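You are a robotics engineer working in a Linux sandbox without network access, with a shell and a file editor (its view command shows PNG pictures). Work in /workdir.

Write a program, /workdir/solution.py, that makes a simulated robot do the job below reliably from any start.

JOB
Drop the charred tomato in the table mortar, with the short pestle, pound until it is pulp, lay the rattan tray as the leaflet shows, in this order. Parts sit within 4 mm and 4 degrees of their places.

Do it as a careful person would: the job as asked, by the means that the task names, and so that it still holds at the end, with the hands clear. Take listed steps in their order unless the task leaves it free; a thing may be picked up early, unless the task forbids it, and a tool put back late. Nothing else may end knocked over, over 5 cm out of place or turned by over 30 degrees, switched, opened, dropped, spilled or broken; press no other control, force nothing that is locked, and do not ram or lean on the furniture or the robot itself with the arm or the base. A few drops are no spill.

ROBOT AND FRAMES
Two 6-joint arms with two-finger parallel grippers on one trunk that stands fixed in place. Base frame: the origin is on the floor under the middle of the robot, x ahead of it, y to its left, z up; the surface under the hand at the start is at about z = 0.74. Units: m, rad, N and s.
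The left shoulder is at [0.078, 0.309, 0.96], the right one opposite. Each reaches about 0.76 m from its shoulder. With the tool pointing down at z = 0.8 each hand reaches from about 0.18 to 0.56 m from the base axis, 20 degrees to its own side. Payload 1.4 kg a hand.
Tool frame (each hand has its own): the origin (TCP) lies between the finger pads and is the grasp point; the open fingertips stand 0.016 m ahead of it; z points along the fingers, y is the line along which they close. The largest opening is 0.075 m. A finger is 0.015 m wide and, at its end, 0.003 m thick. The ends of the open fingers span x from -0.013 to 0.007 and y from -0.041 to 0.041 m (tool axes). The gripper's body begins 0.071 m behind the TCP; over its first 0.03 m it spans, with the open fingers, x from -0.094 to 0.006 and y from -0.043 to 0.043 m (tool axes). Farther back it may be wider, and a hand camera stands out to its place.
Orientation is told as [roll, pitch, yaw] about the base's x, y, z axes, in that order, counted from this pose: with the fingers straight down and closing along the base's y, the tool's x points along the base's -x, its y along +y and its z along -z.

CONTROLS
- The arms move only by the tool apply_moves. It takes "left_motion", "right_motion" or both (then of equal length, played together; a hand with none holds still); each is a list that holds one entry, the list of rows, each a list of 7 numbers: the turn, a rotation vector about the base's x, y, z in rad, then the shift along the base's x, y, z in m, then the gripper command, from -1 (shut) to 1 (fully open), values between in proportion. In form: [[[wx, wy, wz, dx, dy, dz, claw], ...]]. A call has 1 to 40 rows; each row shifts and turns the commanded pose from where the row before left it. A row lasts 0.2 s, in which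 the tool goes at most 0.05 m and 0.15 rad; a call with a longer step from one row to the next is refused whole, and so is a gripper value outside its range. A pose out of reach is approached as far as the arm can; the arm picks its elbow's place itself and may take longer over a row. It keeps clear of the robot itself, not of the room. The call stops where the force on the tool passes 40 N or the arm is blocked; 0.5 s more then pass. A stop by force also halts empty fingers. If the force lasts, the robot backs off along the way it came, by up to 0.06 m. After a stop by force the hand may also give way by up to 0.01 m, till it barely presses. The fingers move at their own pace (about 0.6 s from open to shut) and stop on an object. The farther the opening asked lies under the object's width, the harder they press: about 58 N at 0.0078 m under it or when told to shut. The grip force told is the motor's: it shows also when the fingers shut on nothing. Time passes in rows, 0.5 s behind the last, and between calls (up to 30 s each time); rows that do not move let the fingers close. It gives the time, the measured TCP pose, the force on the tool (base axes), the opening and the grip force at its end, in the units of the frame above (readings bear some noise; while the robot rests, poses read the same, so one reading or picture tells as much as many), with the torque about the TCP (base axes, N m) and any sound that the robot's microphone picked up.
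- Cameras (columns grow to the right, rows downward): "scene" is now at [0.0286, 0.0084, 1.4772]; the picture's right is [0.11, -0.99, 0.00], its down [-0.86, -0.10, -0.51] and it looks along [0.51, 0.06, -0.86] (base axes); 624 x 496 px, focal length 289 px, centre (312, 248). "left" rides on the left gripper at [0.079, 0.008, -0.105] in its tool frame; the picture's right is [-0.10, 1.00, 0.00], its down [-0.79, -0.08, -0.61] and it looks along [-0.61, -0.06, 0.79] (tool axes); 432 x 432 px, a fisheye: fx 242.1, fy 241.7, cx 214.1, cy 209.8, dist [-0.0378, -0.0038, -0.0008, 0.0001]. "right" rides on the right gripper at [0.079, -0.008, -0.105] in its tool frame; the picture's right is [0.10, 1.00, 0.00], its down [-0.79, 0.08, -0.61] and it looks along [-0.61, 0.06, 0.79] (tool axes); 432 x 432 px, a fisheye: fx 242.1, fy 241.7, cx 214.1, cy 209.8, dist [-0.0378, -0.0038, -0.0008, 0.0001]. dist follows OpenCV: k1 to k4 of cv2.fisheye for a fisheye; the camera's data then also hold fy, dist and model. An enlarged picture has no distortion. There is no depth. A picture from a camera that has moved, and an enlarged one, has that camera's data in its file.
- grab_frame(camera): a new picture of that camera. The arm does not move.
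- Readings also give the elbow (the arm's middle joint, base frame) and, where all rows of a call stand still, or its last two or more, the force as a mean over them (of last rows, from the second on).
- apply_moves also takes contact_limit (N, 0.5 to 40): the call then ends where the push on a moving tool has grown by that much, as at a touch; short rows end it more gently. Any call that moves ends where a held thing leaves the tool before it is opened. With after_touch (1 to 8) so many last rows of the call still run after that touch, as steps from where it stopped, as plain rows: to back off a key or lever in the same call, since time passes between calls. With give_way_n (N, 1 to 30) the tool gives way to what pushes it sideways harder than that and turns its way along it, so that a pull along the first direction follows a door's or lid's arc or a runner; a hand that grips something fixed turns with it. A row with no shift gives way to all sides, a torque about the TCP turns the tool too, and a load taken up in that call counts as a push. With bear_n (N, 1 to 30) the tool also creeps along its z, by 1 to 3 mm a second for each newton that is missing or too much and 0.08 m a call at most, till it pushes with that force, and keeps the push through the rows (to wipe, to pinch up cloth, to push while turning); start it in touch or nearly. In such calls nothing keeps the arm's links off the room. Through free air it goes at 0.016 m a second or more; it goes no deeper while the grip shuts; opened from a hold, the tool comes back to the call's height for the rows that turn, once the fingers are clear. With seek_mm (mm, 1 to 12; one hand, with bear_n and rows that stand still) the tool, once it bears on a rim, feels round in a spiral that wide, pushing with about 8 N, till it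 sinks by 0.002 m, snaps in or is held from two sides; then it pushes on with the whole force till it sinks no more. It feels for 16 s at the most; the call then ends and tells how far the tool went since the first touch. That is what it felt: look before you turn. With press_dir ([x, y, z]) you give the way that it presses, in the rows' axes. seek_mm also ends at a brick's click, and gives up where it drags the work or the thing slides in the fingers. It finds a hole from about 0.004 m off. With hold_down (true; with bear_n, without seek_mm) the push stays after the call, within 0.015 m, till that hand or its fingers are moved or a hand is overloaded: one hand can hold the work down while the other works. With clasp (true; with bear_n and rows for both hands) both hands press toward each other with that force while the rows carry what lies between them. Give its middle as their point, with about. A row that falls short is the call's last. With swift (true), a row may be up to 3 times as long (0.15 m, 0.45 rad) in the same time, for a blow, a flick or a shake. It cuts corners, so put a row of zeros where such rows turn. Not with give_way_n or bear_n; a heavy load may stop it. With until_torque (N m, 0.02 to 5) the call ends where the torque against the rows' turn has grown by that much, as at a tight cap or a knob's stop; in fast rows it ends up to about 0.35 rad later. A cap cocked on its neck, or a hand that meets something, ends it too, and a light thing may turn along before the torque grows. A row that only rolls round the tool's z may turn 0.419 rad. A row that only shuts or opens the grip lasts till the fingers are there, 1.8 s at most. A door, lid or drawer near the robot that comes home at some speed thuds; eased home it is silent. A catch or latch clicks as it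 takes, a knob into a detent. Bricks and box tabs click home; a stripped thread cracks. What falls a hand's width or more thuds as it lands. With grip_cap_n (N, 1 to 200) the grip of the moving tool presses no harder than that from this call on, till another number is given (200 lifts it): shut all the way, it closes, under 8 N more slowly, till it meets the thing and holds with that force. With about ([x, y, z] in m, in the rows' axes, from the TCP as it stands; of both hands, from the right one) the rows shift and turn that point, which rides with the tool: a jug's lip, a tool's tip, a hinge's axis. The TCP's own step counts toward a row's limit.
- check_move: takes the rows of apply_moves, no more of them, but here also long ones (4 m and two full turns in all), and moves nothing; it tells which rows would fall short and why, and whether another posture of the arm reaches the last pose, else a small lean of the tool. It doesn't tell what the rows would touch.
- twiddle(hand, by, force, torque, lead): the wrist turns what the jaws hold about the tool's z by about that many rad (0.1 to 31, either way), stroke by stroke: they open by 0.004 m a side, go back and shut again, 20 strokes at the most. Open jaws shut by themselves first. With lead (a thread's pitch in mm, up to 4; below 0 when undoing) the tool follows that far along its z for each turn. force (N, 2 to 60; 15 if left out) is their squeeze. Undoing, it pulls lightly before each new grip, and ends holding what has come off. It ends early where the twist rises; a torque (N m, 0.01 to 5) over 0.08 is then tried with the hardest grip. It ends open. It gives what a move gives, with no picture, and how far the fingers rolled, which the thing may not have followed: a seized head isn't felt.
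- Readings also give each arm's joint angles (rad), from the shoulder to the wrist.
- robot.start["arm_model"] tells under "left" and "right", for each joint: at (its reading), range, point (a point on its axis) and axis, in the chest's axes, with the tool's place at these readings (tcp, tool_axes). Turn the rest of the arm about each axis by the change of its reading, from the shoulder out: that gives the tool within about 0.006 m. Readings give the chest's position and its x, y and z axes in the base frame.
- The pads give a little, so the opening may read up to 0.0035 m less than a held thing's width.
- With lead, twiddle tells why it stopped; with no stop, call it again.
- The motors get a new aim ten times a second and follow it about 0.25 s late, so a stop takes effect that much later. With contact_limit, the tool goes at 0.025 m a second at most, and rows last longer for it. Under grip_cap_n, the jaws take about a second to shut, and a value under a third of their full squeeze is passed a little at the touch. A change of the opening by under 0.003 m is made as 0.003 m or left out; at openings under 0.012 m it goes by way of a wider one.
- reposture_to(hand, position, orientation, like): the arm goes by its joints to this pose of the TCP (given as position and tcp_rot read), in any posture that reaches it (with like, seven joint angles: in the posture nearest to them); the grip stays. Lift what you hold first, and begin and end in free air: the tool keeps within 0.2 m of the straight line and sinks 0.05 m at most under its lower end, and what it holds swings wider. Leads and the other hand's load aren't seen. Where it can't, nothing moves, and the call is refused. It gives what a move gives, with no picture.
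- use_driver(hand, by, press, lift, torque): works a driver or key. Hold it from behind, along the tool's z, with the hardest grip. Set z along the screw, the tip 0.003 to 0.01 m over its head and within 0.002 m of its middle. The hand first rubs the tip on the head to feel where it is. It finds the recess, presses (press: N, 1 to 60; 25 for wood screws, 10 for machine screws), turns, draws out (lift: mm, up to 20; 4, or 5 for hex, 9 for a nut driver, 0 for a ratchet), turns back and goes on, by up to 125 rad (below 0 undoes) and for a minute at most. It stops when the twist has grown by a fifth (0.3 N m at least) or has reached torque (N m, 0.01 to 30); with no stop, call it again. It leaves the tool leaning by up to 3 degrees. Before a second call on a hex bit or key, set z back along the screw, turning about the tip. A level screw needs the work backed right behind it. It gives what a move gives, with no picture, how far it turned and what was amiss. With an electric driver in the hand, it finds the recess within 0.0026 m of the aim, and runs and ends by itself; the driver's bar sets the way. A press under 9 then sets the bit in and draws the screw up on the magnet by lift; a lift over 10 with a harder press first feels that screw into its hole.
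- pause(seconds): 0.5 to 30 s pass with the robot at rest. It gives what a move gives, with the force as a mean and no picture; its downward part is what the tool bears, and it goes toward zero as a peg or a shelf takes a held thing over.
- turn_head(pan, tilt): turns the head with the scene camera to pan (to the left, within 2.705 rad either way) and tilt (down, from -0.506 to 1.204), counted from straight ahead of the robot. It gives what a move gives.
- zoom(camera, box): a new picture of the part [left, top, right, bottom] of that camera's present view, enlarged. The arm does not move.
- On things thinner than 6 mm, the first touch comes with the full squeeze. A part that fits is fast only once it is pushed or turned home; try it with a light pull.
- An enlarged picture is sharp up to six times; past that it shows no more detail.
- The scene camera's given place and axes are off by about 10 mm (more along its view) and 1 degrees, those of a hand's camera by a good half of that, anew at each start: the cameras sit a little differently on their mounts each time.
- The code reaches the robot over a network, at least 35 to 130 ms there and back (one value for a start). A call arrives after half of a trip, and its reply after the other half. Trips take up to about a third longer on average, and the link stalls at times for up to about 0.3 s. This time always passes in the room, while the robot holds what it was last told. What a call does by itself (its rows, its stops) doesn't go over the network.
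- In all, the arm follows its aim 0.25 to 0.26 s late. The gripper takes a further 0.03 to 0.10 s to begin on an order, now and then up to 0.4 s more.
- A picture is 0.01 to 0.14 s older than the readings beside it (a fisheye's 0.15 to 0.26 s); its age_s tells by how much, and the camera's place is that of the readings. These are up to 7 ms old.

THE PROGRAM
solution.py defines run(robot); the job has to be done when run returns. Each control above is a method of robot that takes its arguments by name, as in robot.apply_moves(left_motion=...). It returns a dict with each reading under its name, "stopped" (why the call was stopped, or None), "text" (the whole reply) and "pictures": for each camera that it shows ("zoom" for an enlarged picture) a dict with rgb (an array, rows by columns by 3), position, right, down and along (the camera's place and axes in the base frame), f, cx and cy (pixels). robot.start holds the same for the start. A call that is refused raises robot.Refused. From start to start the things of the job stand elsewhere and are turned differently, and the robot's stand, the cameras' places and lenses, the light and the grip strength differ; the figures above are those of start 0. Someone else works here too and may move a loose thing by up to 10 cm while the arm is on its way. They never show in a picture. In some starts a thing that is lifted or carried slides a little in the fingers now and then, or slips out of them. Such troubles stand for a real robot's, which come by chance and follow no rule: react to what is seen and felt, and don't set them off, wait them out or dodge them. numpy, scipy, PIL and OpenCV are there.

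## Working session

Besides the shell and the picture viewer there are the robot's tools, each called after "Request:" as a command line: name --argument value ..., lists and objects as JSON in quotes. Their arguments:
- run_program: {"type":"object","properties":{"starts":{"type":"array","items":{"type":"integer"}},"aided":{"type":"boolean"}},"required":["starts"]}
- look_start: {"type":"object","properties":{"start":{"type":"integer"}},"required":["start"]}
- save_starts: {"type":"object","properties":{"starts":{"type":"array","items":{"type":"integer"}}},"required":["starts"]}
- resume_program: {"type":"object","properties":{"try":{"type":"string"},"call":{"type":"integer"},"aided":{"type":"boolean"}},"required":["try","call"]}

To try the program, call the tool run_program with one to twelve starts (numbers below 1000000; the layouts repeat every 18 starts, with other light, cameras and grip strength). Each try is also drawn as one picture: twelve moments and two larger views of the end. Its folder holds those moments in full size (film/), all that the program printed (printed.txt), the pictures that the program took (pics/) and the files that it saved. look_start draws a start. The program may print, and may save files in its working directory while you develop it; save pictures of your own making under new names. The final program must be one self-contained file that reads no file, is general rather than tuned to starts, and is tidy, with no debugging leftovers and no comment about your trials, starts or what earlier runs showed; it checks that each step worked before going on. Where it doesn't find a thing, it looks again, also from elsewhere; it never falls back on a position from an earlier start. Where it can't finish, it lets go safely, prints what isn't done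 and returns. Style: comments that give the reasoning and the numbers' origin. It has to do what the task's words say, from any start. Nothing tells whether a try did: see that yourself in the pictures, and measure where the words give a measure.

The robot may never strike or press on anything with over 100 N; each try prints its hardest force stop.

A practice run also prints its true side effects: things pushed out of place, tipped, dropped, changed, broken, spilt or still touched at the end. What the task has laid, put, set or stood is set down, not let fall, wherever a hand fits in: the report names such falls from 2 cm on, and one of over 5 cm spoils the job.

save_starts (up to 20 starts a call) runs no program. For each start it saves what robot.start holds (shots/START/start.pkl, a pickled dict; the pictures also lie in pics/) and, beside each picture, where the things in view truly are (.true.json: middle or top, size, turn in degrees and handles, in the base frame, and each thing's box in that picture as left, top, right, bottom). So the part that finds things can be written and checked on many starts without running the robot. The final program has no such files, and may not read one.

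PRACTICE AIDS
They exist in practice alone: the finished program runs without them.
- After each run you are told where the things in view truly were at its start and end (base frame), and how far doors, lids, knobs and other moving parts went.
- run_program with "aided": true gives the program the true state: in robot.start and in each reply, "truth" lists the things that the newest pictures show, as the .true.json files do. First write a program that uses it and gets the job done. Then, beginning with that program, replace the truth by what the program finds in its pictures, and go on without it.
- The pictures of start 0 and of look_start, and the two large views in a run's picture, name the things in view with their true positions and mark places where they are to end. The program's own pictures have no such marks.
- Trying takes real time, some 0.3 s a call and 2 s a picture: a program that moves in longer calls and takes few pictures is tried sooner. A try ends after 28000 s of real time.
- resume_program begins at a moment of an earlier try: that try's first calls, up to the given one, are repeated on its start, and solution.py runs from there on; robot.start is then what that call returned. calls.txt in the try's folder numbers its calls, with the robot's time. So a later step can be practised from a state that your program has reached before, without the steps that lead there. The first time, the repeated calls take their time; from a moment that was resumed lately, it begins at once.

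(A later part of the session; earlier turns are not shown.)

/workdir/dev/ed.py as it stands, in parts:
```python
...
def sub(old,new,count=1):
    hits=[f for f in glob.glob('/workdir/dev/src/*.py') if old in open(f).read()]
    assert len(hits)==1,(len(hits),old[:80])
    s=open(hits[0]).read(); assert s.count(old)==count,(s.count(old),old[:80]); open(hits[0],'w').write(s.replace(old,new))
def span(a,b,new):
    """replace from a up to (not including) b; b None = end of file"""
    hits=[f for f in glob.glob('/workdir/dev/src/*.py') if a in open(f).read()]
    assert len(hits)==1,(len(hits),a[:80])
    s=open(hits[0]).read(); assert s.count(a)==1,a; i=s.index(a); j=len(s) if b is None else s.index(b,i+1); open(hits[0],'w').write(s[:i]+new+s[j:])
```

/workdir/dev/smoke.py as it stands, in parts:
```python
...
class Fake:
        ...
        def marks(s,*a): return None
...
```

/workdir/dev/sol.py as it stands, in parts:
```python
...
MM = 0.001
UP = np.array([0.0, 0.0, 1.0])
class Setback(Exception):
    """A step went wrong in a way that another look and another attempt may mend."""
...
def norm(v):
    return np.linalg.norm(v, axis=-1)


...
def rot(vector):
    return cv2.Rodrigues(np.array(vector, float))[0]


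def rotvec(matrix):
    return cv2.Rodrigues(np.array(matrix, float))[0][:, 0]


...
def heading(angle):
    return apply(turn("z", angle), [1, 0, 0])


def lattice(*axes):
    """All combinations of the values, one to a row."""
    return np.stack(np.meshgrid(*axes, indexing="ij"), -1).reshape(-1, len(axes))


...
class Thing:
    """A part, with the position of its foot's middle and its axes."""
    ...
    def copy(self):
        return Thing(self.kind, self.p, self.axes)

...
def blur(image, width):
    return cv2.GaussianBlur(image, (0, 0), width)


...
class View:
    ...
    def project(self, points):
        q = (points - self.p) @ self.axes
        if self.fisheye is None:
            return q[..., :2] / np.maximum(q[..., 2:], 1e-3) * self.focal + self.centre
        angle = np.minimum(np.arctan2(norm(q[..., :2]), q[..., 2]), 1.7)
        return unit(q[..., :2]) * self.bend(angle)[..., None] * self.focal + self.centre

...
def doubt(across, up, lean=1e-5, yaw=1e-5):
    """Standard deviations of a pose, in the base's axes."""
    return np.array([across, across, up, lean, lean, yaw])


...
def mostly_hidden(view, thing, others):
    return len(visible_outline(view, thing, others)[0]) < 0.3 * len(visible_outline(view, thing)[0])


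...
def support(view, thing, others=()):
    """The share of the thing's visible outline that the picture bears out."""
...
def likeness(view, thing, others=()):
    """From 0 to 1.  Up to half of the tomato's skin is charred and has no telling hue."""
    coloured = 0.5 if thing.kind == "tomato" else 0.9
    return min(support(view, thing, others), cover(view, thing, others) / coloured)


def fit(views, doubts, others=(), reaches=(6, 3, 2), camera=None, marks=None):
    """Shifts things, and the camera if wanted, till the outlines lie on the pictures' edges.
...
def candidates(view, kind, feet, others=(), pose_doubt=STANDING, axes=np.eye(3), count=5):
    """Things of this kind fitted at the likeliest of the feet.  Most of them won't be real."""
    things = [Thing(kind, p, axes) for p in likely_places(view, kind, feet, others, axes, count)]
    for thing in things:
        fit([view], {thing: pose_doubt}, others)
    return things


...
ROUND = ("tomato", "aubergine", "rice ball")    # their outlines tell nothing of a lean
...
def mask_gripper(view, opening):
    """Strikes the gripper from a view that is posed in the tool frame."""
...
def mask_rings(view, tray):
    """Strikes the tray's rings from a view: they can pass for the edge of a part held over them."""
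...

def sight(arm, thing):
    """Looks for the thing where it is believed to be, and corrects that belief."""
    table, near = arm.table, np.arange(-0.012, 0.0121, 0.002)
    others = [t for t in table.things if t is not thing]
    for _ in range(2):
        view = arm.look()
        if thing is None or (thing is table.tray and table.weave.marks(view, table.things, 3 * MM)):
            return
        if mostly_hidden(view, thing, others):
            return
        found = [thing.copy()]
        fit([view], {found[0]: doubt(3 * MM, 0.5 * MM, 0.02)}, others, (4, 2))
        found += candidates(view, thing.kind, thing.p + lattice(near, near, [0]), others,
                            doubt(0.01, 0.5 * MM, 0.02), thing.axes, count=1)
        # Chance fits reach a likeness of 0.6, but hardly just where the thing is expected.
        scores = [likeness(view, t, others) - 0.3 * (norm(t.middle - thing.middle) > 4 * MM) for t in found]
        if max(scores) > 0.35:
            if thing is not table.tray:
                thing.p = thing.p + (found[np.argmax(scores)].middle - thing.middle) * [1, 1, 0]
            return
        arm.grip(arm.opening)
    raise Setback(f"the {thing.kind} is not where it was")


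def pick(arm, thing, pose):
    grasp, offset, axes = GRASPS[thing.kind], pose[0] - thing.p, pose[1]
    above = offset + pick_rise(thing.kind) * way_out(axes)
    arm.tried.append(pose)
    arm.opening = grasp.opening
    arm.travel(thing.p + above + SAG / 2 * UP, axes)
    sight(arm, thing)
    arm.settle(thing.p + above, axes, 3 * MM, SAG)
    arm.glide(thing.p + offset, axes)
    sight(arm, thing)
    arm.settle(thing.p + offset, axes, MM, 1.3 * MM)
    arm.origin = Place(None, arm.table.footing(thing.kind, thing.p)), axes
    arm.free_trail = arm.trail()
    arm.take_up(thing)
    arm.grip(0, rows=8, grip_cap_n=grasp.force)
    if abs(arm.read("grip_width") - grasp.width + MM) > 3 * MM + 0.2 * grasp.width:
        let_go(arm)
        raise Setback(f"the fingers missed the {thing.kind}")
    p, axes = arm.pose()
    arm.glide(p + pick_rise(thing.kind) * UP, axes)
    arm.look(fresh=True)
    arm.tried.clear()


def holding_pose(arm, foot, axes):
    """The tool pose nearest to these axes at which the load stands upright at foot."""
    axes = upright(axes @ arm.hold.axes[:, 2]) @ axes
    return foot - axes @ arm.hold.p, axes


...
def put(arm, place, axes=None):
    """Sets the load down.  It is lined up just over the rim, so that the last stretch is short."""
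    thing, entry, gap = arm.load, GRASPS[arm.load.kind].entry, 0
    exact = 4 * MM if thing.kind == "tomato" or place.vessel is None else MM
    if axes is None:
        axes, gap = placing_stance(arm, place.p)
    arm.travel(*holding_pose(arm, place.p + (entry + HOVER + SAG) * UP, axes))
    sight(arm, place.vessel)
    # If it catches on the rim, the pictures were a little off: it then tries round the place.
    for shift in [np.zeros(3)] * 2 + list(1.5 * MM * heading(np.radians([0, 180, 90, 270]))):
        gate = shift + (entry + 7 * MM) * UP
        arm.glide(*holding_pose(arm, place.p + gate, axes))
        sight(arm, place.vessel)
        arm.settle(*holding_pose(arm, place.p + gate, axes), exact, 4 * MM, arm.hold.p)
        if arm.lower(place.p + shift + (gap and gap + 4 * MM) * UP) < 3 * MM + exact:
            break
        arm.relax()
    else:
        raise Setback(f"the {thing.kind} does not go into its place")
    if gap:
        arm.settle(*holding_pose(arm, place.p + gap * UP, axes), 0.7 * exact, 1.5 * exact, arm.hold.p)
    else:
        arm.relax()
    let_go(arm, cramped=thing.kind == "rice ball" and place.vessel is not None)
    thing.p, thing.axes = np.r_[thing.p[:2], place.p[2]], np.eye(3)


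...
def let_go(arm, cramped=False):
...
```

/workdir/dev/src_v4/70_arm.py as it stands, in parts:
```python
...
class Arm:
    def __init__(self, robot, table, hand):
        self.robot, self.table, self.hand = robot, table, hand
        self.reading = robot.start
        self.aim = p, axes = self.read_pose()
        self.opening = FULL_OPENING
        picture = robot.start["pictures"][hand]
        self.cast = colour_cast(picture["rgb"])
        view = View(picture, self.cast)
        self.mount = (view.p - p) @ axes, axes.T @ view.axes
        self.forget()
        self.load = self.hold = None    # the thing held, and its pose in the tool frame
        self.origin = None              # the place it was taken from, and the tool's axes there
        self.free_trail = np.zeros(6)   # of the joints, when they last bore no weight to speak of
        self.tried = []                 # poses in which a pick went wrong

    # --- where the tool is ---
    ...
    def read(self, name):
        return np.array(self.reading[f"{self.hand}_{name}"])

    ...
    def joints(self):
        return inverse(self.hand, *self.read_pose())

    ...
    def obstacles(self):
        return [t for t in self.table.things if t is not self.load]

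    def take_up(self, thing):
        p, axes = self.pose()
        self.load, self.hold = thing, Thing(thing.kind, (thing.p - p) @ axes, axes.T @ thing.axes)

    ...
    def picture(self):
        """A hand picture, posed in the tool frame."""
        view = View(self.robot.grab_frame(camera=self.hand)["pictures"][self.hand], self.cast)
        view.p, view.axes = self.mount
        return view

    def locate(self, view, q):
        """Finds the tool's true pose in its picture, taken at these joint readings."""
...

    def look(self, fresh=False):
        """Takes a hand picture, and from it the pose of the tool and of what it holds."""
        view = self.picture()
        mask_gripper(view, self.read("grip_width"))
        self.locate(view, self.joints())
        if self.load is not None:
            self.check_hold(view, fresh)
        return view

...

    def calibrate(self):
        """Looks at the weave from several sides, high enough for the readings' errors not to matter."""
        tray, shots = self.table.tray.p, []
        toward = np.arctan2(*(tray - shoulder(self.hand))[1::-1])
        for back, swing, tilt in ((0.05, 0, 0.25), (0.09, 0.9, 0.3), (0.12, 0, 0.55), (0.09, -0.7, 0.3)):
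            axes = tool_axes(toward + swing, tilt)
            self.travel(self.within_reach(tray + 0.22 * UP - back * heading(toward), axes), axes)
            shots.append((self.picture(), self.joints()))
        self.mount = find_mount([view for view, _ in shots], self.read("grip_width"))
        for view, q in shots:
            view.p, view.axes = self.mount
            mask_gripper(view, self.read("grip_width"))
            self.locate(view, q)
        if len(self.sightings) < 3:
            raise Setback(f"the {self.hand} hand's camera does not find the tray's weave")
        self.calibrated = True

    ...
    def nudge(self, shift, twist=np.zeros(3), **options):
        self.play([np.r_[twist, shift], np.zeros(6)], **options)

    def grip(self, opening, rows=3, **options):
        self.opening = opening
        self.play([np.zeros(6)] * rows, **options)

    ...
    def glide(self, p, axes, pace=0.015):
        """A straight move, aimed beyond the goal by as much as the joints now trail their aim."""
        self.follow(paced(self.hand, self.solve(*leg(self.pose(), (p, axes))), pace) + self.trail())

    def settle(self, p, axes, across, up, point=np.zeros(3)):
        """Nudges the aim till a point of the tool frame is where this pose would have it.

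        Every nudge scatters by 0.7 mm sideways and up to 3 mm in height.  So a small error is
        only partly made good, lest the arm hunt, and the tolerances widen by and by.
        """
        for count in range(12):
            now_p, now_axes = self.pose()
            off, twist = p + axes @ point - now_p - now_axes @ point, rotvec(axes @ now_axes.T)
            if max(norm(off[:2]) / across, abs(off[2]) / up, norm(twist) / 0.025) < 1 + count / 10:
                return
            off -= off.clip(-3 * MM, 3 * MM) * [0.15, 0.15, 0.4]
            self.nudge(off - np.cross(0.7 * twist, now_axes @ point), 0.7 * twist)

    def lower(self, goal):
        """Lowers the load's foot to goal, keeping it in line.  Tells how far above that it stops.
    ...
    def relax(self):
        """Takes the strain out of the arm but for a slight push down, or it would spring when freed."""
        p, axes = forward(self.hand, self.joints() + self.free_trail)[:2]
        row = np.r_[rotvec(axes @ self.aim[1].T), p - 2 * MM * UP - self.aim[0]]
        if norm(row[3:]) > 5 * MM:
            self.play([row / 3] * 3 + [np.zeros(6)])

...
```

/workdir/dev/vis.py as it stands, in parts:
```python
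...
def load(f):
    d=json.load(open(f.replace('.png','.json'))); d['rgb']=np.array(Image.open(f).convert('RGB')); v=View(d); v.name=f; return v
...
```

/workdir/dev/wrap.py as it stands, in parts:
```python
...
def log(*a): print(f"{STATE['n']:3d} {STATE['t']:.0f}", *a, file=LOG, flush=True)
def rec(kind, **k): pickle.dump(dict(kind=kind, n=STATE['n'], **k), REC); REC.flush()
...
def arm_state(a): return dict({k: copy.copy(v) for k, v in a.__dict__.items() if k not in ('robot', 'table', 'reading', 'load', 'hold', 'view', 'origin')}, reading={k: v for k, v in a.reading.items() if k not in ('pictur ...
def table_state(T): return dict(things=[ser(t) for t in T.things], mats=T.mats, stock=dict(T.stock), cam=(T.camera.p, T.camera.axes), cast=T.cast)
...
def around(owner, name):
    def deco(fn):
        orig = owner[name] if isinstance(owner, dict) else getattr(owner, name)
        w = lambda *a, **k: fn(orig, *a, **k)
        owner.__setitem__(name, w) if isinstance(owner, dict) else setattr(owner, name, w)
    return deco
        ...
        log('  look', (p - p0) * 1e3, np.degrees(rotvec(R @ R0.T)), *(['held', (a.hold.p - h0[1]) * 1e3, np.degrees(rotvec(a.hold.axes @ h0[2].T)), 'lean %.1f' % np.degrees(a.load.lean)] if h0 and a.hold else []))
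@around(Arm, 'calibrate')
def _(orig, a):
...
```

```bash
cd /workdir/dev; cat ed.py; cat > /tmp/e.py <<'EOF'
import sys; sys.path.insert(0,'/workdir/dev')
from ed import *
span('    def look(self, fresh=False):','    def calibrate(self):','''    def glance(self):
        """Takes a hand picture, and from it the pose of the tool."""
        view = self.picture()
        mask_gripper(view, self.read("grip_width"))
        self.locate(view, self.joints())
        return view

    def look(self, fresh=False):
        """The same, and how the load lies in the fingers."""
        view = self.glance()
        if self.load is not None:
            self.check_hold(view, fresh)
        return view

    def check_hold(self, view, fresh):
        """Fits the load from several guesses.  The bolder a guess, the better it has to fit.

        A fresh grip always shifts the load a little, and may tip it.  Later it seldom slides, so
        the old pose is preferred, except to the fit of a round part, whose outline is plain.
        """
        mask_rings(view, self.table.tray)
        load, others, (p, axes) = self.load, self.obstacles(), self.pose()
        lean, upright = 0.002 if load.kind in ROUND else 0.1, np.zeros(3)
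        near, far = doubt(1.5 * MM, 3 * MM, lean, lean), doubt(0.01, 0.01, lean, lean)
        guesses = [(0.04, upright, near, (4, 3, 2)), (0, upright, near, (16, 10, 6, 3, 2)),
                   (-0.12, upright, far, (16, 10, 6, 3, 2))]
        if load.kind not in ROUND and fresh:
            guesses += [(0, tip * axis, near, (10, 6, 3, 2)) for axis in axes.T[:2] for tip in (lean, -lean)]
        if not fresh:
            guesses += [(-0.04 if load.kind in ROUND else 0.2, upright, near, ())]
        fits = {}
        for favour, tip, spread, reaches in guesses:
            held = Thing(load.kind, p + rot(tip) @ (load.p - p), rot(tip) @ load.axes)
            held.held_at = p
            fit([view], {held: spread}, others, reaches)
            fits[held] = support(view, held, others) + favour
        best = max(fits, key=fits.get)
        load.p, load.axes = best.p, best.axes
        self.take_up(load)

''')
sub('''        only partly made good, lest the arm hunt, and the tolerances widen by and by.
        """
        for count in range(12):''','''        only partly made good, lest the arm hunt, and the tolerances widen by and by.  Tells
        how many nudges it took.
        """
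        for count in range(12):''')
sub('''< 1 + count / 10:
                return
''','''< 1 + count / 10:
                break
''')
sub('''            self.nudge(off - np.cross(0.7 * twist, now_axes @ point), 0.7 * twist)
''','''            self.nudge(off - np.cross(0.7 * twist, now_axes @ point), 0.7 * twist)
        return count
''')
sub('''        self.tried = []                 # poses in which a pick went wrong
''','''        self.gripped = None             # the hand picture from when the fingers had just shut
        self.regrips = 5                # how often a load that has slid may yet be taken anew
        self.tried = []                 # poses in which a pick went wrong
''')
sub('''    arm.glide(thing.p + offset, axes)
    sight(arm, thing)
''','''    arm.glide(thing.p + offset, axes)
    arm.look()
''')
sub('''        raise Setback(f"the fingers missed the {thing.kind}")
''','''        raise Setback(f"the fingers missed the {thing.kind}")
    if thing.kind == "rice ball":
        arm.gripped = arm.picture()
''')
span('def sight(arm, thing):','def pick(arm','''def sight(arm, thing):
    """Looks for the thing where it is believed to be, corrects that belief, and gives the view."""
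    table, near = arm.table, np.arange(-0.012, 0.0121, 0.002)
    others = [t for t in table.things if t is not thing]
    for _ in range(2):
        view = arm.look()
        if (thing is None or mostly_hidden(view, thing, others)
                or (thing is table.tray and table.weave.marks(view, table.things, 3 * MM))):
            return view
        found = [thing.copy()]
        fit([view], {found[0]: doubt(3 * MM, 0.5 * MM, 0.02)}, others, (4, 2))
        found += candidates(view, thing.kind, thing.p + lattice(near, near, [0]), others,
                            doubt(0.01, 0.5 * MM, 0.02), thing.axes, count=1)
        # Chance fits reach a likeness of 0.6, but hardly just where the thing is expected.
        scores = [likeness(view, t, others) - 0.3 * (norm(t.middle - thing.middle) > 4 * MM) for t in found]
        if max(scores) > 0.35:
            if thing is not table.tray:
                thing.p = thing.p + (found[np.argmax(scores)].middle - thing.middle) * [1, 1, 0]
            return view
        arm.grip(arm.opening)
    raise Setback(f"the {thing.kind} is not where it was")


def drift(arm, view):
    """By how many pixels the load's mottles have shifted in the hand camera since it was gripped."""
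    pixels = arm.gripped.project(arm.hold.middle) + 25 * heading(np.arange(12) * np.pi / 6)[:, :2]
    before, now = (np.uint8(128 + 2000 * (v.tones - blur(v.tones, 3))[..., 0].clip(-0.06, 0.06))
                   for v in (arm.gripped, view))
    found = cv2.calcOpticalFlowPyrLK(before, now, np.float32(pixels), None, maxLevel=0)[0]
    return np.median(norm(found - pixels))


''')
sub('''    exact = 4 * MM if thing.kind == "tomato" or place.vessel is None else MM
''','''    exact = 4 * MM if thing.kind == "tomato" or place.vessel is None else MM
    cramped = thing.kind == "rice ball" and place.vessel is not None
''')
sub('''    sight(arm, place.vessel)
    # If it catches''','''    view = sight(arm, place.vessel)
    # The fingers fit no deeper into a basket than to leave a rice ball 2 to 3 cm to fall.  If it
    # falls askew it skips aside, by about 1 mm for each degree, and a degree is about a pixel.
    if cramped and arm.regrips and drift(arm, view) > 0.8:
        arm.regrips -= 1
        raise Setback("the rice ball has slid in the fingers")
    # If it catches''')
sub('''    if gap:
        arm.settle(*holding_pose(arm, place.p + gap * UP, axes), 0.7 * exact, 1.5 * exact, arm.hold.p)
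    else:
        arm.relax()
    let_go(arm, cramped=thing.kind == "rice ball" and place.vessel is not None)
''','''    if gap:
        # Backlash shifts the tool unread as it moves, so it looks again till no move is needed.
        for _ in range(3):
            arm.glance()
            pose = holding_pose(arm, place.p + gap * UP, axes)
            if arm.settle(*pose, 0.8 * exact, 1.5 * exact, arm.hold.p) == 0:
                break
    else:
        arm.relax()
    let_go(arm, cramped)
''')
EOF
python /tmp/e.py; sed -i 's/lean, upright = /lean, untipped = /; s/, upright, near/, untipped, near/g; s/, upright, far/, untipped, far/' src/70_arm.py; python - <<'EOF'
s=open('/workdir/dev/wrap.py').read()
s=s.replace("@around(Arm, 'calibrate')","""@around(G, 'drift')
def _(orig, a, v): r = orig(a, v); log('  drift %.2f' % r); return r
@around(Arm, 'check_hold')
def _(orig, a, v, fresh):
    orig(a, v, fresh)
    if fresh and a.load.kind == 'rice ball': drift(a, v)
@around(Arm, 'glance')
def _(orig, a):
    import sys
    if sys._getframe(2).f_code.co_name != 'put': return orig(a)
    before = dict(arm=arm_state(a), table=table_state(a.table)); p0, R0 = a.pose(); v = orig(a); p, R = a.pose()
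    rec('look', before=before, arm=arm_state(a), table=table_state(a.table), pose=(p, R), glance=True); log('  glance', (p - p0) * 1e3, np.degrees(rotvec(R @ R0.T))); return v
@around(Arm, 'calibrate')""")
open('/workdir/dev/wrap.py','w').write(s)
EOF
python build.py wrap.py; cat smoke.py; OMP_NUM_THREADS=1 python smoke.py 2
```

```text
import glob
def sub(old,new,count=1):
    hits=[f for f in glob.glob('/workdir/dev/src/*.py') if old in open(f).read()]
    assert len(hits)==1,(len(hits),old[:80])
    s=open(hits[0]).read(); assert s.count(old)==count,(s.count(old),old[:80]); open(hits[0],'w').write(s.replace(old,new))
def span(a,b,new):
    """replace from a up to (not including) b; b None = end of file"""
    hits=[f for f in glob.glob('/workdir/dev/src/*.py') if a in open(f).read()]
    assert len(hits)==1,(len(hits),a[:80])
    s=open(hits[0]).read(); assert s.count(a)==1,a; i=s.index(a); j=len(s) if b is None else s.index(b,i+1); open(hits[0],'w').write(s[:i]+new+s[j:])
"""control-flow test of /workdir/solution.py with a kinematic mock; usage: smoke.py layout [chance of trouble per call] [seed]"""
import sys,os,json,pickle,time; sys.path.insert(0,'/workdir'); sys.dont_write_bytecode=True; os.makedirs('/tmp/smoke',exist_ok=True); os.chdir('/tmp/smoke')
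import solution as S; from solution import *
n=int(sys.argv[1]); P=float(sys.argv[2]) if len(sys.argv)>2 else 0; rng=np.random.default_rng(int(sys.argv[3]) if len(sys.argv)>3 else 0)
KIND={'charred tomato':'tomato','table mortar':'mortar','short pestle':'pestle','rattan tray':'tray','rice basket':'basket','sticky rice ball':'rice ball','basket lid':'lid','round aubergine':'aubergine'}
ARMS={}
class Fake:
    class Refused(Exception): pass
    def __init__(s): s.start=pickle.load(open(f'/workdir/shots/{n}/start.pkl','rb')); s.r={k:v for k,v in s.start.items() if k!='pictures'}; s.calls=0
    def apply_moves(s,**k):
        h='left' if 'left_motion' in k else 'right'; r=s.r=dict(s.r); a,b,c=r[h+'_tcp_rot']; R=turn('z',c)@turn('y',b)@turn('x',a); p=np.array(r[h+'_position']); s.calls+=1
        rows=k[h+'_motion'][0]; json.dumps(k); lim=3 if k.get('swift') else 1; assert 1<=len(rows)<=40
        for row in rows: assert norm(np.array(row[3:6]))<=.05*lim and norm(np.array(row[:3]))<=.15*lim and -1<=row[6]<=1; p=p+row[3:6]; R=rot(row[:3])@R
        r[h+'_position']=p; r[h+'_tcp_rot']=[np.arctan2(R[2,1],R[2,2]),-np.arcsin(R[2,0]),np.arctan2(R[1,0],R[0,0])]; load=ARMS[h].load
        r[h+'_grip_width']=max((row[6]+1)*.0375,GRASPS[load.kind].width-.002 if load else 0); r['stopped']='trouble' if rng.random()<P else None; r['text']=''; r['time']+=.2*len(rows)+.6
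        return r
    def grab_frame(s,camera): return dict(s.r,pictures=s.start['pictures'])
    def zoom(s,camera,box): return dict(s.r,pictures={'zoom':s.start['pictures']['scene']})
def survey(T):
    tr=json.load(open(f'/workdir/shots/{n}/pics/000_scene.true.json'))['things']; L=[Thing(KIND[t['name']],[*t['centre'][:2],t['foot_top_z'][0]]) for t in tr if t['name'] in KIND]
    T.things=sorted(L+[Thing('cup',t.p) for t in L if t.kind=='pestle'],key=lambda t:t.kind!='tray'); T.tray=T.things[0]; yaw={t['name']:np.radians(t['yaw']+90) for t in tr}; T.tray.axes=turn('z',yaw['rattan tray'])
    box=np.array([[1,1],[-1,1],[-1,-1],[1,-1]]); cl=np.mean([t.p for t in T.all('basket')+T.all('lid')],0); cr=T.all('tomato')[0].p+turn('z',yaw['table mortar'])@[-.05,0,0]
    T.mats=[cl[:2]+(box*[.175,.125])@turn('z',yaw['rice basket'])[:2,:2].T,cr[:2]+(box*[.175,.135])@turn('z',yaw['table mortar'])[:2,:2].T]
    class W:
        def marks(s,*a): return None
    T.weave=W()
init=Arm.__init__
def ainit(a,*x): init(a,*x); ARMS[a.hand]=a
red=iter(range(10,10000,100))
Arm.__init__=ainit; Table.survey=survey; Table.review=lambda *a:None; Table.redness=lambda *a:next(red); Arm.calibrate=lambda a:None; Arm.locate=lambda *a:None; S.fit=lambda *a,**k:None; S.likeness=lambda *a:1.; S.support=lambda *a:1.; S.candidates=lambda *a,**k:[]
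r=Fake(); t0=time.time(); S.run(r); print('smoke end',r.calls,'calls',round(r.r['time']),'s; real',round(time.time()-t0))
smoke end 254 calls 509 s; real 59
```

```bash
cd /workdir/dev; cp ../solution.py /tmp/solution.py; sed "s#sys.path.insert(0,'/workdir')#sys.path.insert(0,'/tmp')#" smoke.py > /tmp/smoke2.py; (for s in 1 2 3 4 5 6; do echo "== seed $s"; OMP_NUM_THREADS=1 python /tmp/smoke2.py $((s*3-1)) 0.0$((s+1)) $s 2>&1 | sort | uniq -c | tail -12; done > /tmp/smoke_out.txt 2>&1 &) ; echo started
```

```text
started
```

Request:
run_program --starts '[25,27,28,34,35,36,37,38,39,40]' --aided true

```text
start 25: the program ran to its end; ended at 519 s after 323 calls; force stops 0; side effects: pk rice1 is still touched; picture: runs/015_start25/film.png
truly, at the start (base frame, m): charred tomato middle [0.502, -0.315, 0.761], turned -70.0 degrees; table mortar middle [0.362, -0.27, 0.786], turned -90.0 degrees; short pestle middle [0.492, -0.232, 0.815], turned -90.0 degrees; rattan tray middle [0.477, 0.0, 0.783], turned -90.0 degrees; rice basket middle [0.354, 0.292, 0.779], turned -81.0 degrees; sticky rice ball middle [0.332, -0.405, 0.767], turned -90.0 degrees; basket lid middle [0.335, 0.41, 0.771], turned -81.0 degrees; round aubergine middle [0.585, -0.405, 0.762], turned -90.0 degrees; rice basket middle [0.465, 0.309, 0.779], turned -81.0 degrees; sticky rice ball middle [0.417, -0.405, 0.767], turned -90.0 degrees; basket lid middle [0.446, 0.428, 0.771], turned -81.0 degrees; round aubergine middle [0.585, -0.33, 0.762], turned -90.0 degrees; rice basket middle [0.576, 0.327, 0.779], turned -81.0 degrees; sticky rice ball middle [0.502, -0.405, 0.767], turned -90.0 degrees; basket lid middle [0.557, 0.446, 0.771], turned -81.0 degrees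; round aubergine middle [0.585, -0.255, 0.762], turned -90.0 degrees
truly, at the end (base frame, m): table mortar middle [0.478, 0.003, 0.849], turned -54.0 degrees; short pestle middle [0.493, -0.231, 0.815], turned -90.0 degrees; rattan tray middle [0.477, 0.0, 0.783], turned -90.0 degrees; rice basket middle [0.42, 0.098, 0.842], turned -107.0 degrees; sticky rice ball middle [0.332, -0.405, 0.767], turned -90.0 degrees; basket lid middle [0.335, 0.41, 0.771], turned -81.0 degrees; round aubergine middle [0.536, 0.103, 0.825], turned 15.0 degrees; rice basket middle [0.593, -0.002, 0.842], turned -100.0 degrees; sticky rice ball middle [0.412, -0.403, 0.796], turned -90.0 degrees; basket lid middle [0.446, 0.428, 0.771], turned -81.0 degrees; round aubergine middle [0.536, -0.102, 0.825], turned -64.0 degrees; rice basket middle [0.421, -0.098, 0.842], turned -134.0 degrees; sticky rice ball middle [0.502, -0.405, 0.767], turned -90.0 degrees; basket lid middle [0.557, 0.446, 0.771], turned -81.0 degrees; round aubergine middle [0.357, 0.0, 0.825], turned -61.0 degrees; serving tray middle [0.457, -0.32, 0.762], turned -90.0 degrees
_pickle.PicklingError: Can't pickle <class '<run_path>.View'>: import of module '<run_path>' failed

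start 27: the program ran to its end; ended at 494 s after 311 calls; force stops 0; side effects: pk rice1 is still touched; picture: runs/015_start27/film.png
truly, at the start (base frame, m): charred tomato middle [0.5, -0.286, 0.761], turned -66.0 degrees; table mortar middle [0.356, -0.252, 0.786], turned -86.0 degrees; short pestle middle [0.483, -0.205, 0.815], turned -86.0 degrees; rattan tray middle [0.491, 0.043, 0.783], turned -89.0 degrees; rice basket middle [0.376, 0.342, 0.779], turned -79.0 degrees; sticky rice ball middle [0.337, -0.389, 0.767], turned -86.0 degrees; basket lid middle [0.353, 0.46, 0.771], turned -79.0 degrees; round aubergine middle [0.589, -0.37, 0.762], turned -86.0 degrees; rice basket middle [0.486, 0.364, 0.779], turned -79.0 degrees; sticky rice ball middle [0.422, -0.383, 0.767], turned -86.0 degrees; basket lid middle [0.463, 0.482, 0.771], turned -79.0 degrees; round aubergine middle [0.583, -0.295, 0.762], turned -86.0 degrees; rice basket middle [0.596, 0.386, 0.779], turned -79.0 degrees; sticky rice ball middle [0.506, -0.376, 0.767], turned -86.0 degrees; basket lid middle [0.573, 0.504, 0.771], turned -79.0 degrees; round aubergine middle [0.578, -0.221, 0.762], turned -86.0 degrees
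truly, at the end (base frame, m): table mortar middle [0.493, 0.043, 0.849], turned -89.0 degrees; short pestle middle [0.481, -0.205, 0.815], turned -86.0 degrees; rattan tray middle [0.491, 0.043, 0.783], turned -89.0 degrees; rice basket middle [0.603, 0.045, 0.842], turned -109.0 degrees; sticky rice ball middle [0.337, -0.389, 0.767], turned -86.0 degrees; basket lid middle [0.353, 0.46, 0.771], turned -79.0 degrees; round aubergine middle [0.548, 0.146, 0.825], turned 19.0 degrees; rice basket middle [0.437, -0.057, 0.842], turned -133.0 degrees; sticky rice ball middle [0.415, -0.38, 0.794], turned -86.0 degrees; basket lid middle [0.463, 0.482, 0.771], turned -79.0 degrees; round aubergine middle [0.554, -0.057, 0.825], turned -60.0 degrees; rice basket middle [0.432, 0.139, 0.842], turned -111.0 degrees; sticky rice ball middle [0.506, -0.376, 0.767], turned -86.0 degrees; basket lid middle [0.573, 0.504, 0.771], turned -79.0 degrees; round aubergine middle [0.374, 0.04, 0.825], turned -54.0 degrees; serving tray middle [0.455, -0.295, 0.762], turned -86.0 degrees
_pickle.PicklingError: Can't pickle <class '<run_path>.View'>: import of module '<run_path>' failed

start 28: the program ran to its end; ended at 615 s after 389 calls; force stops 0; side effects: pk rice2 is still touched; picture: runs/015_start28/film.png
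truly, at the start (base frame, m): charred tomato middle [0.552, -0.265, 0.761], turned -70.0 degrees; table mortar middle [0.412, -0.22, 0.786], turned -90.0 degrees; short pestle middle [0.542, -0.182, 0.815], turned -90.0 degrees; rattan tray middle [0.514, 0.051, 0.783], turned -88.0 degrees; rice basket middle [0.418, 0.338, 0.779], turned -90.0 degrees; sticky rice ball middle [0.382, -0.355, 0.767], turned -90.0 degrees; basket lid middle [0.418, 0.458, 0.771], turned -90.0 degrees; rice basket middle [0.53, 0.338, 0.779], turned -90.0 degrees; sticky rice ball middle [0.467, -0.355, 0.767], turned -90.0 degrees; basket lid middle [0.53, 0.458, 0.771], turned -90.0 degrees; round aubergine middle [0.635, -0.28, 0.762], turned -90.0 degrees; rice basket middle [0.642, 0.338, 0.779], turned -90.0 degrees; sticky rice ball middle [0.552, -0.355, 0.767], turned -90.0 degrees; basket lid middle [0.642, 0.458, 0.771], turned -90.0 degrees; round aubergine middle [0.635, -0.205, 0.762], turned -90.0 degrees; serving tray middle [0.507, -0.27, 0.762], turned -90.0 degrees
truly, at the end (base frame, m): table mortar middle [0.514, 0.052, 0.849], turned -47.0 degrees; short pestle middle [0.541, -0.182, 0.815], turned -87.0 degrees; rattan tray middle [0.514, 0.051, 0.783], turned -88.0 degrees; rice basket middle [0.629, 0.054, 0.842], turned -128.0 degrees; sticky rice ball middle [0.382, -0.355, 0.767], turned -90.0 degrees; basket lid middle [0.418, 0.458, 0.771], turned -90.0 degrees; round aubergine middle [0.568, 0.154, 0.825], turned -21.0 degrees; rice basket middle [0.461, -0.049, 0.842], turned -139.0 degrees; sticky rice ball middle [0.467, -0.355, 0.767], turned -90.0 degrees; basket lid middle [0.53, 0.458, 0.771], turned -90.0 degrees; round aubergine middle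 [0.578, -0.05, 0.825], turned -67.0 degrees; rice basket middle [0.456, 0.145, 0.842], turned -131.0 degrees; sticky rice ball middle [0.548, -0.353, 0.795], turned -90.0 degrees; basket lid middle [0.642, 0.458, 0.771], turned -90.0 degrees; round aubergine middle [0.397, 0.047, 0.825], turned -70.0 degrees; serving tray middle [0.507, -0.27, 0.762], turned -90.0 degrees
Trying again: the aubergine is not where it was.
_pickle.PicklingError: Can't pickle <class '<run_path>.View'>: import of module '<run_path>' failed

start 34: the program ran to its end; ended at 519 s after 306 calls; force stops 0; side effects: pk rice1 is still touched; picture: runs/015_start34/film.png
truly, at the start (base frame, m): charred tomato middle [0.5, -0.321, 0.761], turned -71.0 degrees; table mortar middle [0.36, -0.274, 0.786], turned -91.0 degrees; short pestle middle [0.491, -0.238, 0.815], turned -91.0 degrees; rattan tray middle [0.477, 0.0, 0.783], turned -90.0 degrees; rice basket middle [0.373, 0.287, 0.779], turned -89.0 degrees; sticky rice ball middle [0.328, -0.408, 0.767], turned -91.0 degrees; basket lid middle [0.372, 0.407, 0.771], turned -89.0 degrees; rice basket middle [0.485, 0.289, 0.779], turned -89.0 degrees; sticky rice ball middle [0.413, -0.41, 0.767], turned -91.0 degrees; basket lid middle [0.484, 0.409, 0.771], turned -89.0 degrees; round aubergine middle [0.582, -0.338, 0.762], turned -91.0 degrees; rice basket middle [0.597, 0.29, 0.779], turned -89.0 degrees; sticky rice ball middle [0.498, -0.411, 0.767], turned -91.0 degrees; basket lid middle [0.596, 0.41, 0.771], turned -89.0 degrees; round aubergine middle [0.584, -0.263, 0.762], turned -91.0 degrees; serving tray middle [0.454, -0.326, 0.762], turned -91.0 degrees
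truly, at the end (base frame, m): table mortar middle [0.475, 0.001, 0.849], turned -62.0 degrees; short pestle middle [0.49, -0.239, 0.815], turned -91.0 degrees; rattan tray middle [0.477, 0.0, 0.783], turned -90.0 degrees; rice basket middle [0.591, -0.002, 0.842], turned -110.0 degrees; sticky rice ball middle [0.328, -0.408, 0.767], turned -91.0 degrees; basket lid middle [0.372, 0.407, 0.771], turned -89.0 degrees; round aubergine middle [0.535, -0.101, 0.825], turned -54.0 degrees; rice basket middle [0.42, 0.097, 0.842], turned -114.0 degrees; sticky rice ball middle [0.407, -0.407, 0.795], turned -91.0 degrees; basket lid middle [0.484, 0.409, 0.771], turned -89.0 degrees; round aubergine middle [0.537, 0.103, 0.825], turned -41.0 degrees; rice basket middle [0.42, -0.098, 0.842], turned -138.0 degrees; sticky rice ball middle [0.498, -0.411, 0.767], turned -91.0 degrees; basket lid middle [0.596, 0.41, 0.771], turned -89.0 degrees; round aubergine middle [0.359, 0.001, 0.825], turned -69.0 degrees; serving tray middle [0.455, -0.326, 0.762], turned -91.0 degrees
_pickle.PicklingError: Can't pickle <class '<run_path>.View'>: import of module '<run_path>' failed

start 35: the program ran to its end; ended at 507 s after 312 calls; force stops 0; side effects: pk rice2 is still touched; picture: runs/015_start35/film.png
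truly, at the start (base frame, m): charred tomato middle [0.452, -0.265, 0.761], turned -70.0 degrees; table mortar middle [0.312, -0.22, 0.786], turned -90.0 degrees; short pestle middle [0.442, -0.182, 0.815], turned -90.0 degrees; rattan tray middle [0.427, 0.05, 0.783], turned -90.0 degrees; rice basket middle [0.33, 0.307, 0.779], turned -87.0 degrees; sticky rice ball middle [0.282, -0.355, 0.767], turned -90.0 degrees; basket lid middle [0.323, 0.427, 0.771], turned -87.0 degrees; round aubergine middle [0.535, -0.355, 0.762], turned -90.0 degrees; rice basket middle [0.442, 0.313, 0.779], turned -87.0 degrees; sticky rice ball middle [0.367, -0.355, 0.767], turned -90.0 degrees; basket lid middle [0.435, 0.433, 0.771], turned -87.0 degrees; round aubergine middle [0.535, -0.28, 0.762], turned -90.0 degrees; rice basket middle [0.553, 0.319, 0.779], turned -87.0 degrees; sticky rice ball middle [0.452, -0.355, 0.767], turned -90.0 degrees; basket lid middle [0.547, 0.439, 0.771], turned -87.0 degrees; round aubergine middle [0.535, -0.205, 0.762], turned -90.0 degrees
truly, at the end (base frame, m): table mortar middle [0.426, 0.05, 0.849], turned -75.0 degrees; short pestle middle [0.441, -0.183, 0.815], turned -90.0 degrees; rattan tray middle [0.427, 0.05, 0.783], turned -90.0 degrees; rice basket middle [0.37, 0.148, 0.842], turned -145.0 degrees; sticky rice ball middle [0.282, -0.355, 0.767], turned -90.0 degrees; basket lid middle [0.323, 0.427, 0.771], turned -87.0 degrees; round aubergine middle [0.485, 0.153, 0.825], turned -3.0 degrees; rice basket middle [0.539, 0.051, 0.842], turned -113.0 degrees; sticky rice ball middle [0.367, -0.355, 0.767], turned -90.0 degrees; basket lid middle [0.435, 0.433, 0.771], turned -87.0 degrees; round aubergine middle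 [0.486, -0.052, 0.825], turned -63.0 degrees; rice basket middle [0.371, -0.048, 0.842], turned -140.0 degrees; sticky rice ball middle [0.446, -0.353, 0.797], turned -89.0 degrees; basket lid middle [0.547, 0.439, 0.771], turned -87.0 degrees; round aubergine middle [0.308, 0.051, 0.825], turned -36.0 degrees; serving tray middle [0.407, -0.27, 0.762], turned -90.0 degrees
_pickle.PicklingError: Can't pickle <class '<run_path>.View'>: import of module '<run_path>' failed

start 36: the program ran to its end; ended at 543 s after 318 calls; force stops 0; side effects: pk rice2 is still touched; picture: runs/015_start36/film.png
truly, at the start (base frame, m): charred tomato middle [0.548, -0.279, 0.761], turned -68.0 degrees; table mortar middle [0.406, -0.24, 0.786], turned -88.0 degrees; short pestle middle [0.535, -0.197, 0.815], turned -88.0 degrees; rattan tray middle [0.537, 0.037, 0.783], turned -91.0 degrees; rice basket middle [0.402, 0.325, 0.779], turned -91.0 degrees; sticky rice ball middle [0.381, -0.376, 0.767], turned -88.0 degrees; basket lid middle [0.404, 0.445, 0.771], turned -91.0 degrees; round aubergine middle [0.634, -0.367, 0.762], turned -88.0 degrees; rice basket middle [0.514, 0.324, 0.779], turned -91.0 degrees; sticky rice ball middle [0.466, -0.373, 0.767], turned -88.0 degrees; basket lid middle [0.516, 0.444, 0.771], turned -91.0 degrees; round aubergine middle [0.631, -0.292, 0.762], turned -88.0 degrees; rice basket middle [0.626, 0.322, 0.779], turned -91.0 degrees; sticky rice ball middle [0.551, -0.37, 0.767], turned -88.0 degrees; basket lid middle [0.628, 0.442, 0.771], turned -91.0 degrees; round aubergine middle [0.629, -0.217, 0.762], turned -88.0 degrees
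truly, at the end (base frame, m): table mortar middle [0.536, 0.037, 0.849], turned -33.0 degrees; short pestle middle [0.536, -0.195, 0.815], turned -88.0 degrees; rattan tray middle [0.538, 0.037, 0.783], turned -91.0 degrees; rice basket middle [0.652, 0.033, 0.842], turned -129.0 degrees; sticky rice ball middle [0.381, -0.375, 0.767], turned -88.0 degrees; basket lid middle [0.404, 0.445, 0.771], turned -91.0 degrees; round aubergine middle [0.595, -0.065, 0.825], turned -51.0 degrees; rice basket middle [0.481, 0.135, 0.842], turned -113.0 degrees; sticky rice ball middle [0.466, -0.373, 0.767], turned -88.0 degrees; basket lid middle [0.516, 0.444, 0.771], turned -91.0 degrees; round aubergine middle [0.599, 0.138, 0.825], turned -20.0 degrees; rice basket middle [0.478, -0.059, 0.842], turned -138.0 degrees; sticky rice ball middle [0.548, -0.369, 0.793], turned -88.0 degrees; basket lid middle [0.628, 0.442, 0.771], turned -91.0 degrees; round aubergine middle [0.421, 0.039, 0.825], turned -61.0 degrees; serving tray middle [0.503, -0.286, 0.762], turned -88.0 degrees
_pickle.PicklingError: Can't pickle <class '<run_path>.View'>: import of module '<run_path>' failed

start 37: the program ran to its end; ended at 509 s after 317 calls; force stops 0; side effects: pk rice1 is still touched; picture: runs/015_start37/film.png
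truly, at the start (base frame, m): charred tomato middle [0.507, -0.291, 0.761], turned -64.0 degrees; table mortar middle [0.363, -0.263, 0.786], turned -84.0 degrees; short pestle middle [0.488, -0.21, 0.815], turned -84.0 degrees; rattan tray middle [0.483, 0.04, 0.783], turned -90.0 degrees; rice basket middle [0.356, 0.338, 0.779], turned -81.0 degrees; sticky rice ball middle [0.348, -0.4, 0.767], turned -84.0 degrees; basket lid middle [0.338, 0.456, 0.771], turned -81.0 degrees; round aubergine middle [0.6, -0.372, 0.762], turned -84.0 degrees; rice basket middle [0.467, 0.355, 0.779], turned -81.0 degrees; sticky rice ball middle [0.433, -0.391, 0.767], turned -84.0 degrees; basket lid middle [0.449, 0.473, 0.771], turned -81.0 degrees; round aubergine middle [0.591, -0.297, 0.762], turned -84.0 degrees; rice basket middle [0.578, 0.372, 0.779], turned -81.0 degrees; sticky rice ball middle [0.517, -0.381, 0.767], turned -84.0 degrees; basket lid middle [0.559, 0.491, 0.771], turned -81.0 degrees; round aubergine middle [0.583, -0.223, 0.762], turned -84.0 degrees
truly, at the end (base frame, m): table mortar middle [0.484, 0.041, 0.849], turned -66.0 degrees; short pestle middle [0.488, -0.21, 0.815], turned -84.0 degrees; rattan tray middle [0.483, 0.04, 0.783], turned -90.0 degrees; rice basket middle [0.425, -0.059, 0.842], turned -144.0 degrees; sticky rice ball middle [0.348, -0.4, 0.767], turned -84.0 degrees; basket lid middle [0.338, 0.456, 0.771], turned -81.0 degrees; round aubergine middle [0.542, 0.142, 0.825], turned 26.0 degrees; rice basket middle [0.596, 0.039, 0.842], turned -115.0 degrees; sticky rice ball middle [0.427, -0.388, 0.795], turned -84.0 degrees; basket lid middle [0.449, 0.473, 0.771], turned -81.0 degrees; round aubergine middle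 [0.543, -0.062, 0.825], turned -57.0 degrees; rice basket middle [0.427, 0.137, 0.842], turned -111.0 degrees; sticky rice ball middle [0.517, -0.381, 0.767], turned -84.0 degrees; basket lid middle [0.559, 0.491, 0.771], turned -81.0 degrees; round aubergine middle [0.365, 0.041, 0.825], turned -55.0 degrees; serving tray middle [0.463, -0.302, 0.762], turned -84.0 degrees
_pickle.PicklingError: Can't pickle <class '<run_path>.View'>: import of module '<run_path>' failed

start 38: the program ran to its end; ended at 560 s after 344 calls; force stops 0; side effects: pk rice1 is still touched; picture: runs/015_start38/film.png
truly, at the start (base frame, m): charred tomato middle [0.499, -0.281, 0.761], turned -72.0 degrees; table mortar middle [0.36, -0.231, 0.786], turned -92.0 degrees; short pestle middle [0.492, -0.198, 0.815], turned -92.0 degrees; rattan tray middle [0.516, 0.044, 0.783], turned -87.0 degrees; rice basket middle [0.35, 0.351, 0.779], turned -85.0 degrees; sticky rice ball middle [0.325, -0.365, 0.767], turned -92.0 degrees; basket lid middle [0.338, 0.47, 0.771], turned -85.0 degrees; round aubergine middle [0.578, -0.374, 0.762], turned -92.0 degrees; rice basket middle [0.461, 0.362, 0.779], turned -85.0 degrees; sticky rice ball middle [0.41, -0.368, 0.767], turned -92.0 degrees; basket lid middle [0.45, 0.481, 0.771], turned -85.0 degrees; round aubergine middle [0.581, -0.299, 0.762], turned -92.0 degrees; rice basket middle [0.573, 0.372, 0.779], turned -85.0 degrees; sticky rice ball middle [0.495, -0.371, 0.767], turned -92.0 degrees; basket lid middle [0.561, 0.492, 0.771], turned -85.0 degrees; round aubergine middle [0.584, -0.224, 0.762], turned -92.0 degrees
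truly, at the end (base frame, m): table mortar middle [0.516, 0.045, 0.849], turned -89.0 degrees; short pestle middle [0.49, -0.197, 0.815], turned -92.0 degrees; rattan tray middle [0.516, 0.044, 0.783], turned -87.0 degrees; rice basket middle [0.454, 0.137, 0.842], turned -120.0 degrees; sticky rice ball middle [0.326, -0.365, 0.767], turned -92.0 degrees; basket lid middle [0.338, 0.47, 0.771], turned -85.0 degrees; round aubergine middle [0.578, -0.055, 0.825], turned -59.0 degrees; rice basket middle [0.631, 0.05, 0.842], turned -99.0 degrees; sticky rice ball middle [0.405, -0.366, 0.796], turned -92.0 degrees; basket lid middle [0.45, 0.481, 0.771], turned -85.0 degrees; round aubergine middle [0.569, 0.15, 0.825], turned 7.0 degrees; rice basket middle [0.464, -0.056, 0.842], turned -139.0 degrees; sticky rice ball middle [0.495, -0.371, 0.767], turned -92.0 degrees; basket lid middle [0.561, 0.492, 0.771], turned -85.0 degrees; round aubergine middle [0.397, 0.037, 0.825], turned 37.0 degrees; serving tray middle [0.454, -0.284, 0.762], turned -92.0 degrees
Trying again: the aubergine is not where it was.
_pickle.PicklingError: Can't pickle <class '<run_path>.View'>: import of module '<run_path>' failed

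start 39: the program ran to its end; ended at 505 s after 316 calls; force stops 0; side effects: pk rice1 is still touched; picture: runs/015_start39/film.png
truly, at the start (base frame, m): charred tomato middle [0.456, -0.244, 0.761], turned -63.0 degrees; table mortar middle [0.311, -0.217, 0.786], turned -83.0 degrees; short pestle middle [0.435, -0.163, 0.815], turned -83.0 degrees; rattan tray middle [0.413, 0.091, 0.783], turned -93.0 degrees; rice basket middle [0.308, 0.434, 0.779], turned -96.0 degrees; sticky rice ball middle [0.299, -0.355, 0.767], turned -83.0 degrees; basket lid middle [0.321, 0.553, 0.771], turned -96.0 degrees; round aubergine middle [0.55, -0.322, 0.762], turned -83.0 degrees; rice basket middle [0.419, 0.422, 0.779], turned -96.0 degrees; sticky rice ball middle [0.383, -0.344, 0.767], turned -83.0 degrees; basket lid middle [0.432, 0.541, 0.771], turned -96.0 degrees; round aubergine middle [0.54, -0.248, 0.762], turned -83.0 degrees; rice basket middle [0.53, 0.41, 0.779], turned -96.0 degrees; sticky rice ball middle [0.468, -0.333, 0.767], turned -83.0 degrees; basket lid middle [0.543, 0.529, 0.771], turned -96.0 degrees; round aubergine middle [0.53, -0.174, 0.762], turned -83.0 degrees
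truly, at the end (base frame, m): table mortar middle [0.411, 0.094, 0.849], turned -66.0 degrees; short pestle middle [0.436, -0.162, 0.815], turned -83.0 degrees; rattan tray middle [0.413, 0.092, 0.783], turned -93.0 degrees; rice basket middle [0.35, -0.002, 0.842], turned -178.0 degrees; sticky rice ball middle [0.299, -0.355, 0.767], turned -83.0 degrees; basket lid middle [0.321, 0.553, 0.771], turned -96.0 degrees; round aubergine middle [0.465, -0.015, 0.825], turned -46.0 degrees; rice basket middle [0.525, 0.085, 0.842], turned -138.0 degrees; sticky rice ball middle [0.376, -0.343, 0.797], turned -82.0 degrees; basket lid middle [0.432, 0.541, 0.771], turned -96.0 degrees; round aubergine middle [0.478, 0.19, 0.825], turned -17.0 degrees; rice basket middle [0.362, 0.192, 0.842], turned -119.0 degrees; sticky rice ball middle [0.468, -0.333, 0.767], turned -83.0 degrees; basket lid middle [0.543, 0.529, 0.771], turned -96.0 degrees; round aubergine middle [0.295, 0.1, 0.825], turned -39.0 degrees; serving tray middle [0.412, -0.255, 0.762], turned -83.0 degrees
_pickle.PicklingError: Can't pickle <class '<run_path>.View'>: import of module '<run_path>' failed

start 40: the program ran to its end; ended at 560 s after 350 calls; force stops 0; side effects: pk rice2 is still touched; picture: runs/015_start40/film.png
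truly, at the start (base frame, m): charred tomato middle [0.502, -0.265, 0.761], turned -70.0 degrees; table mortar middle [0.362, -0.22, 0.786], turned -90.0 degrees; short pestle middle [0.492, -0.182, 0.815], turned -90.0 degrees; rattan tray middle [0.472, 0.054, 0.783], turned -90.0 degrees; rice basket middle [0.35, 0.344, 0.779], turned -91.0 degrees; sticky rice ball middle [0.332, -0.355, 0.767], turned -90.0 degrees; basket lid middle [0.352, 0.464, 0.771], turned -91.0 degrees; round aubergine middle [0.585, -0.355, 0.762], turned -90.0 degrees; rice basket middle [0.462, 0.343, 0.779], turned -91.0 degrees; sticky rice ball middle [0.417, -0.355, 0.767], turned -90.0 degrees; basket lid middle [0.464, 0.463, 0.771], turned -91.0 degrees; round aubergine middle [0.585, -0.28, 0.762], turned -90.0 degrees; rice basket middle [0.574, 0.342, 0.779], turned -91.0 degrees; sticky rice ball middle [0.502, -0.355, 0.767], turned -90.0 degrees; basket lid middle [0.575, 0.462, 0.771], turned -91.0 degrees; round aubergine middle [0.585, -0.205, 0.762], turned -90.0 degrees
truly, at the end (base frame, m): table mortar middle [0.473, 0.054, 0.849], turned -83.0 degrees; short pestle middle [0.493, -0.181, 0.815], turned -90.0 degrees; rattan tray middle [0.472, 0.054, 0.783], turned -90.0 degrees; rice basket middle [0.415, -0.044, 0.842], turned -155.0 degrees; sticky rice ball middle [0.332, -0.355, 0.767], turned -90.0 degrees; basket lid middle [0.352, 0.464, 0.771], turned -91.0 degrees; round aubergine middle [0.355, 0.054, 0.825], turned -24.0 degrees; rice basket middle [0.587, 0.052, 0.842], turned -126.0 degrees; sticky rice ball middle [0.417, -0.355, 0.767], turned -90.0 degrees; basket lid middle [0.464, 0.463, 0.771], turned -91.0 degrees; round aubergine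 middle [0.531, -0.048, 0.825], turned -64.0 degrees; rice basket middle [0.416, 0.151, 0.842], turned -118.0 degrees; sticky rice ball middle [0.496, -0.354, 0.793], turned -90.0 degrees; basket lid middle [0.576, 0.462, 0.771], turned -91.0 degrees; round aubergine middle [0.532, 0.156, 0.825], turned -20.0 degrees; serving tray middle [0.457, -0.27, 0.762], turned -90.0 degrees
_pickle.PicklingError: Can't pickle <class '<run_path>.View'>: import of module '<run_path>' failed
```

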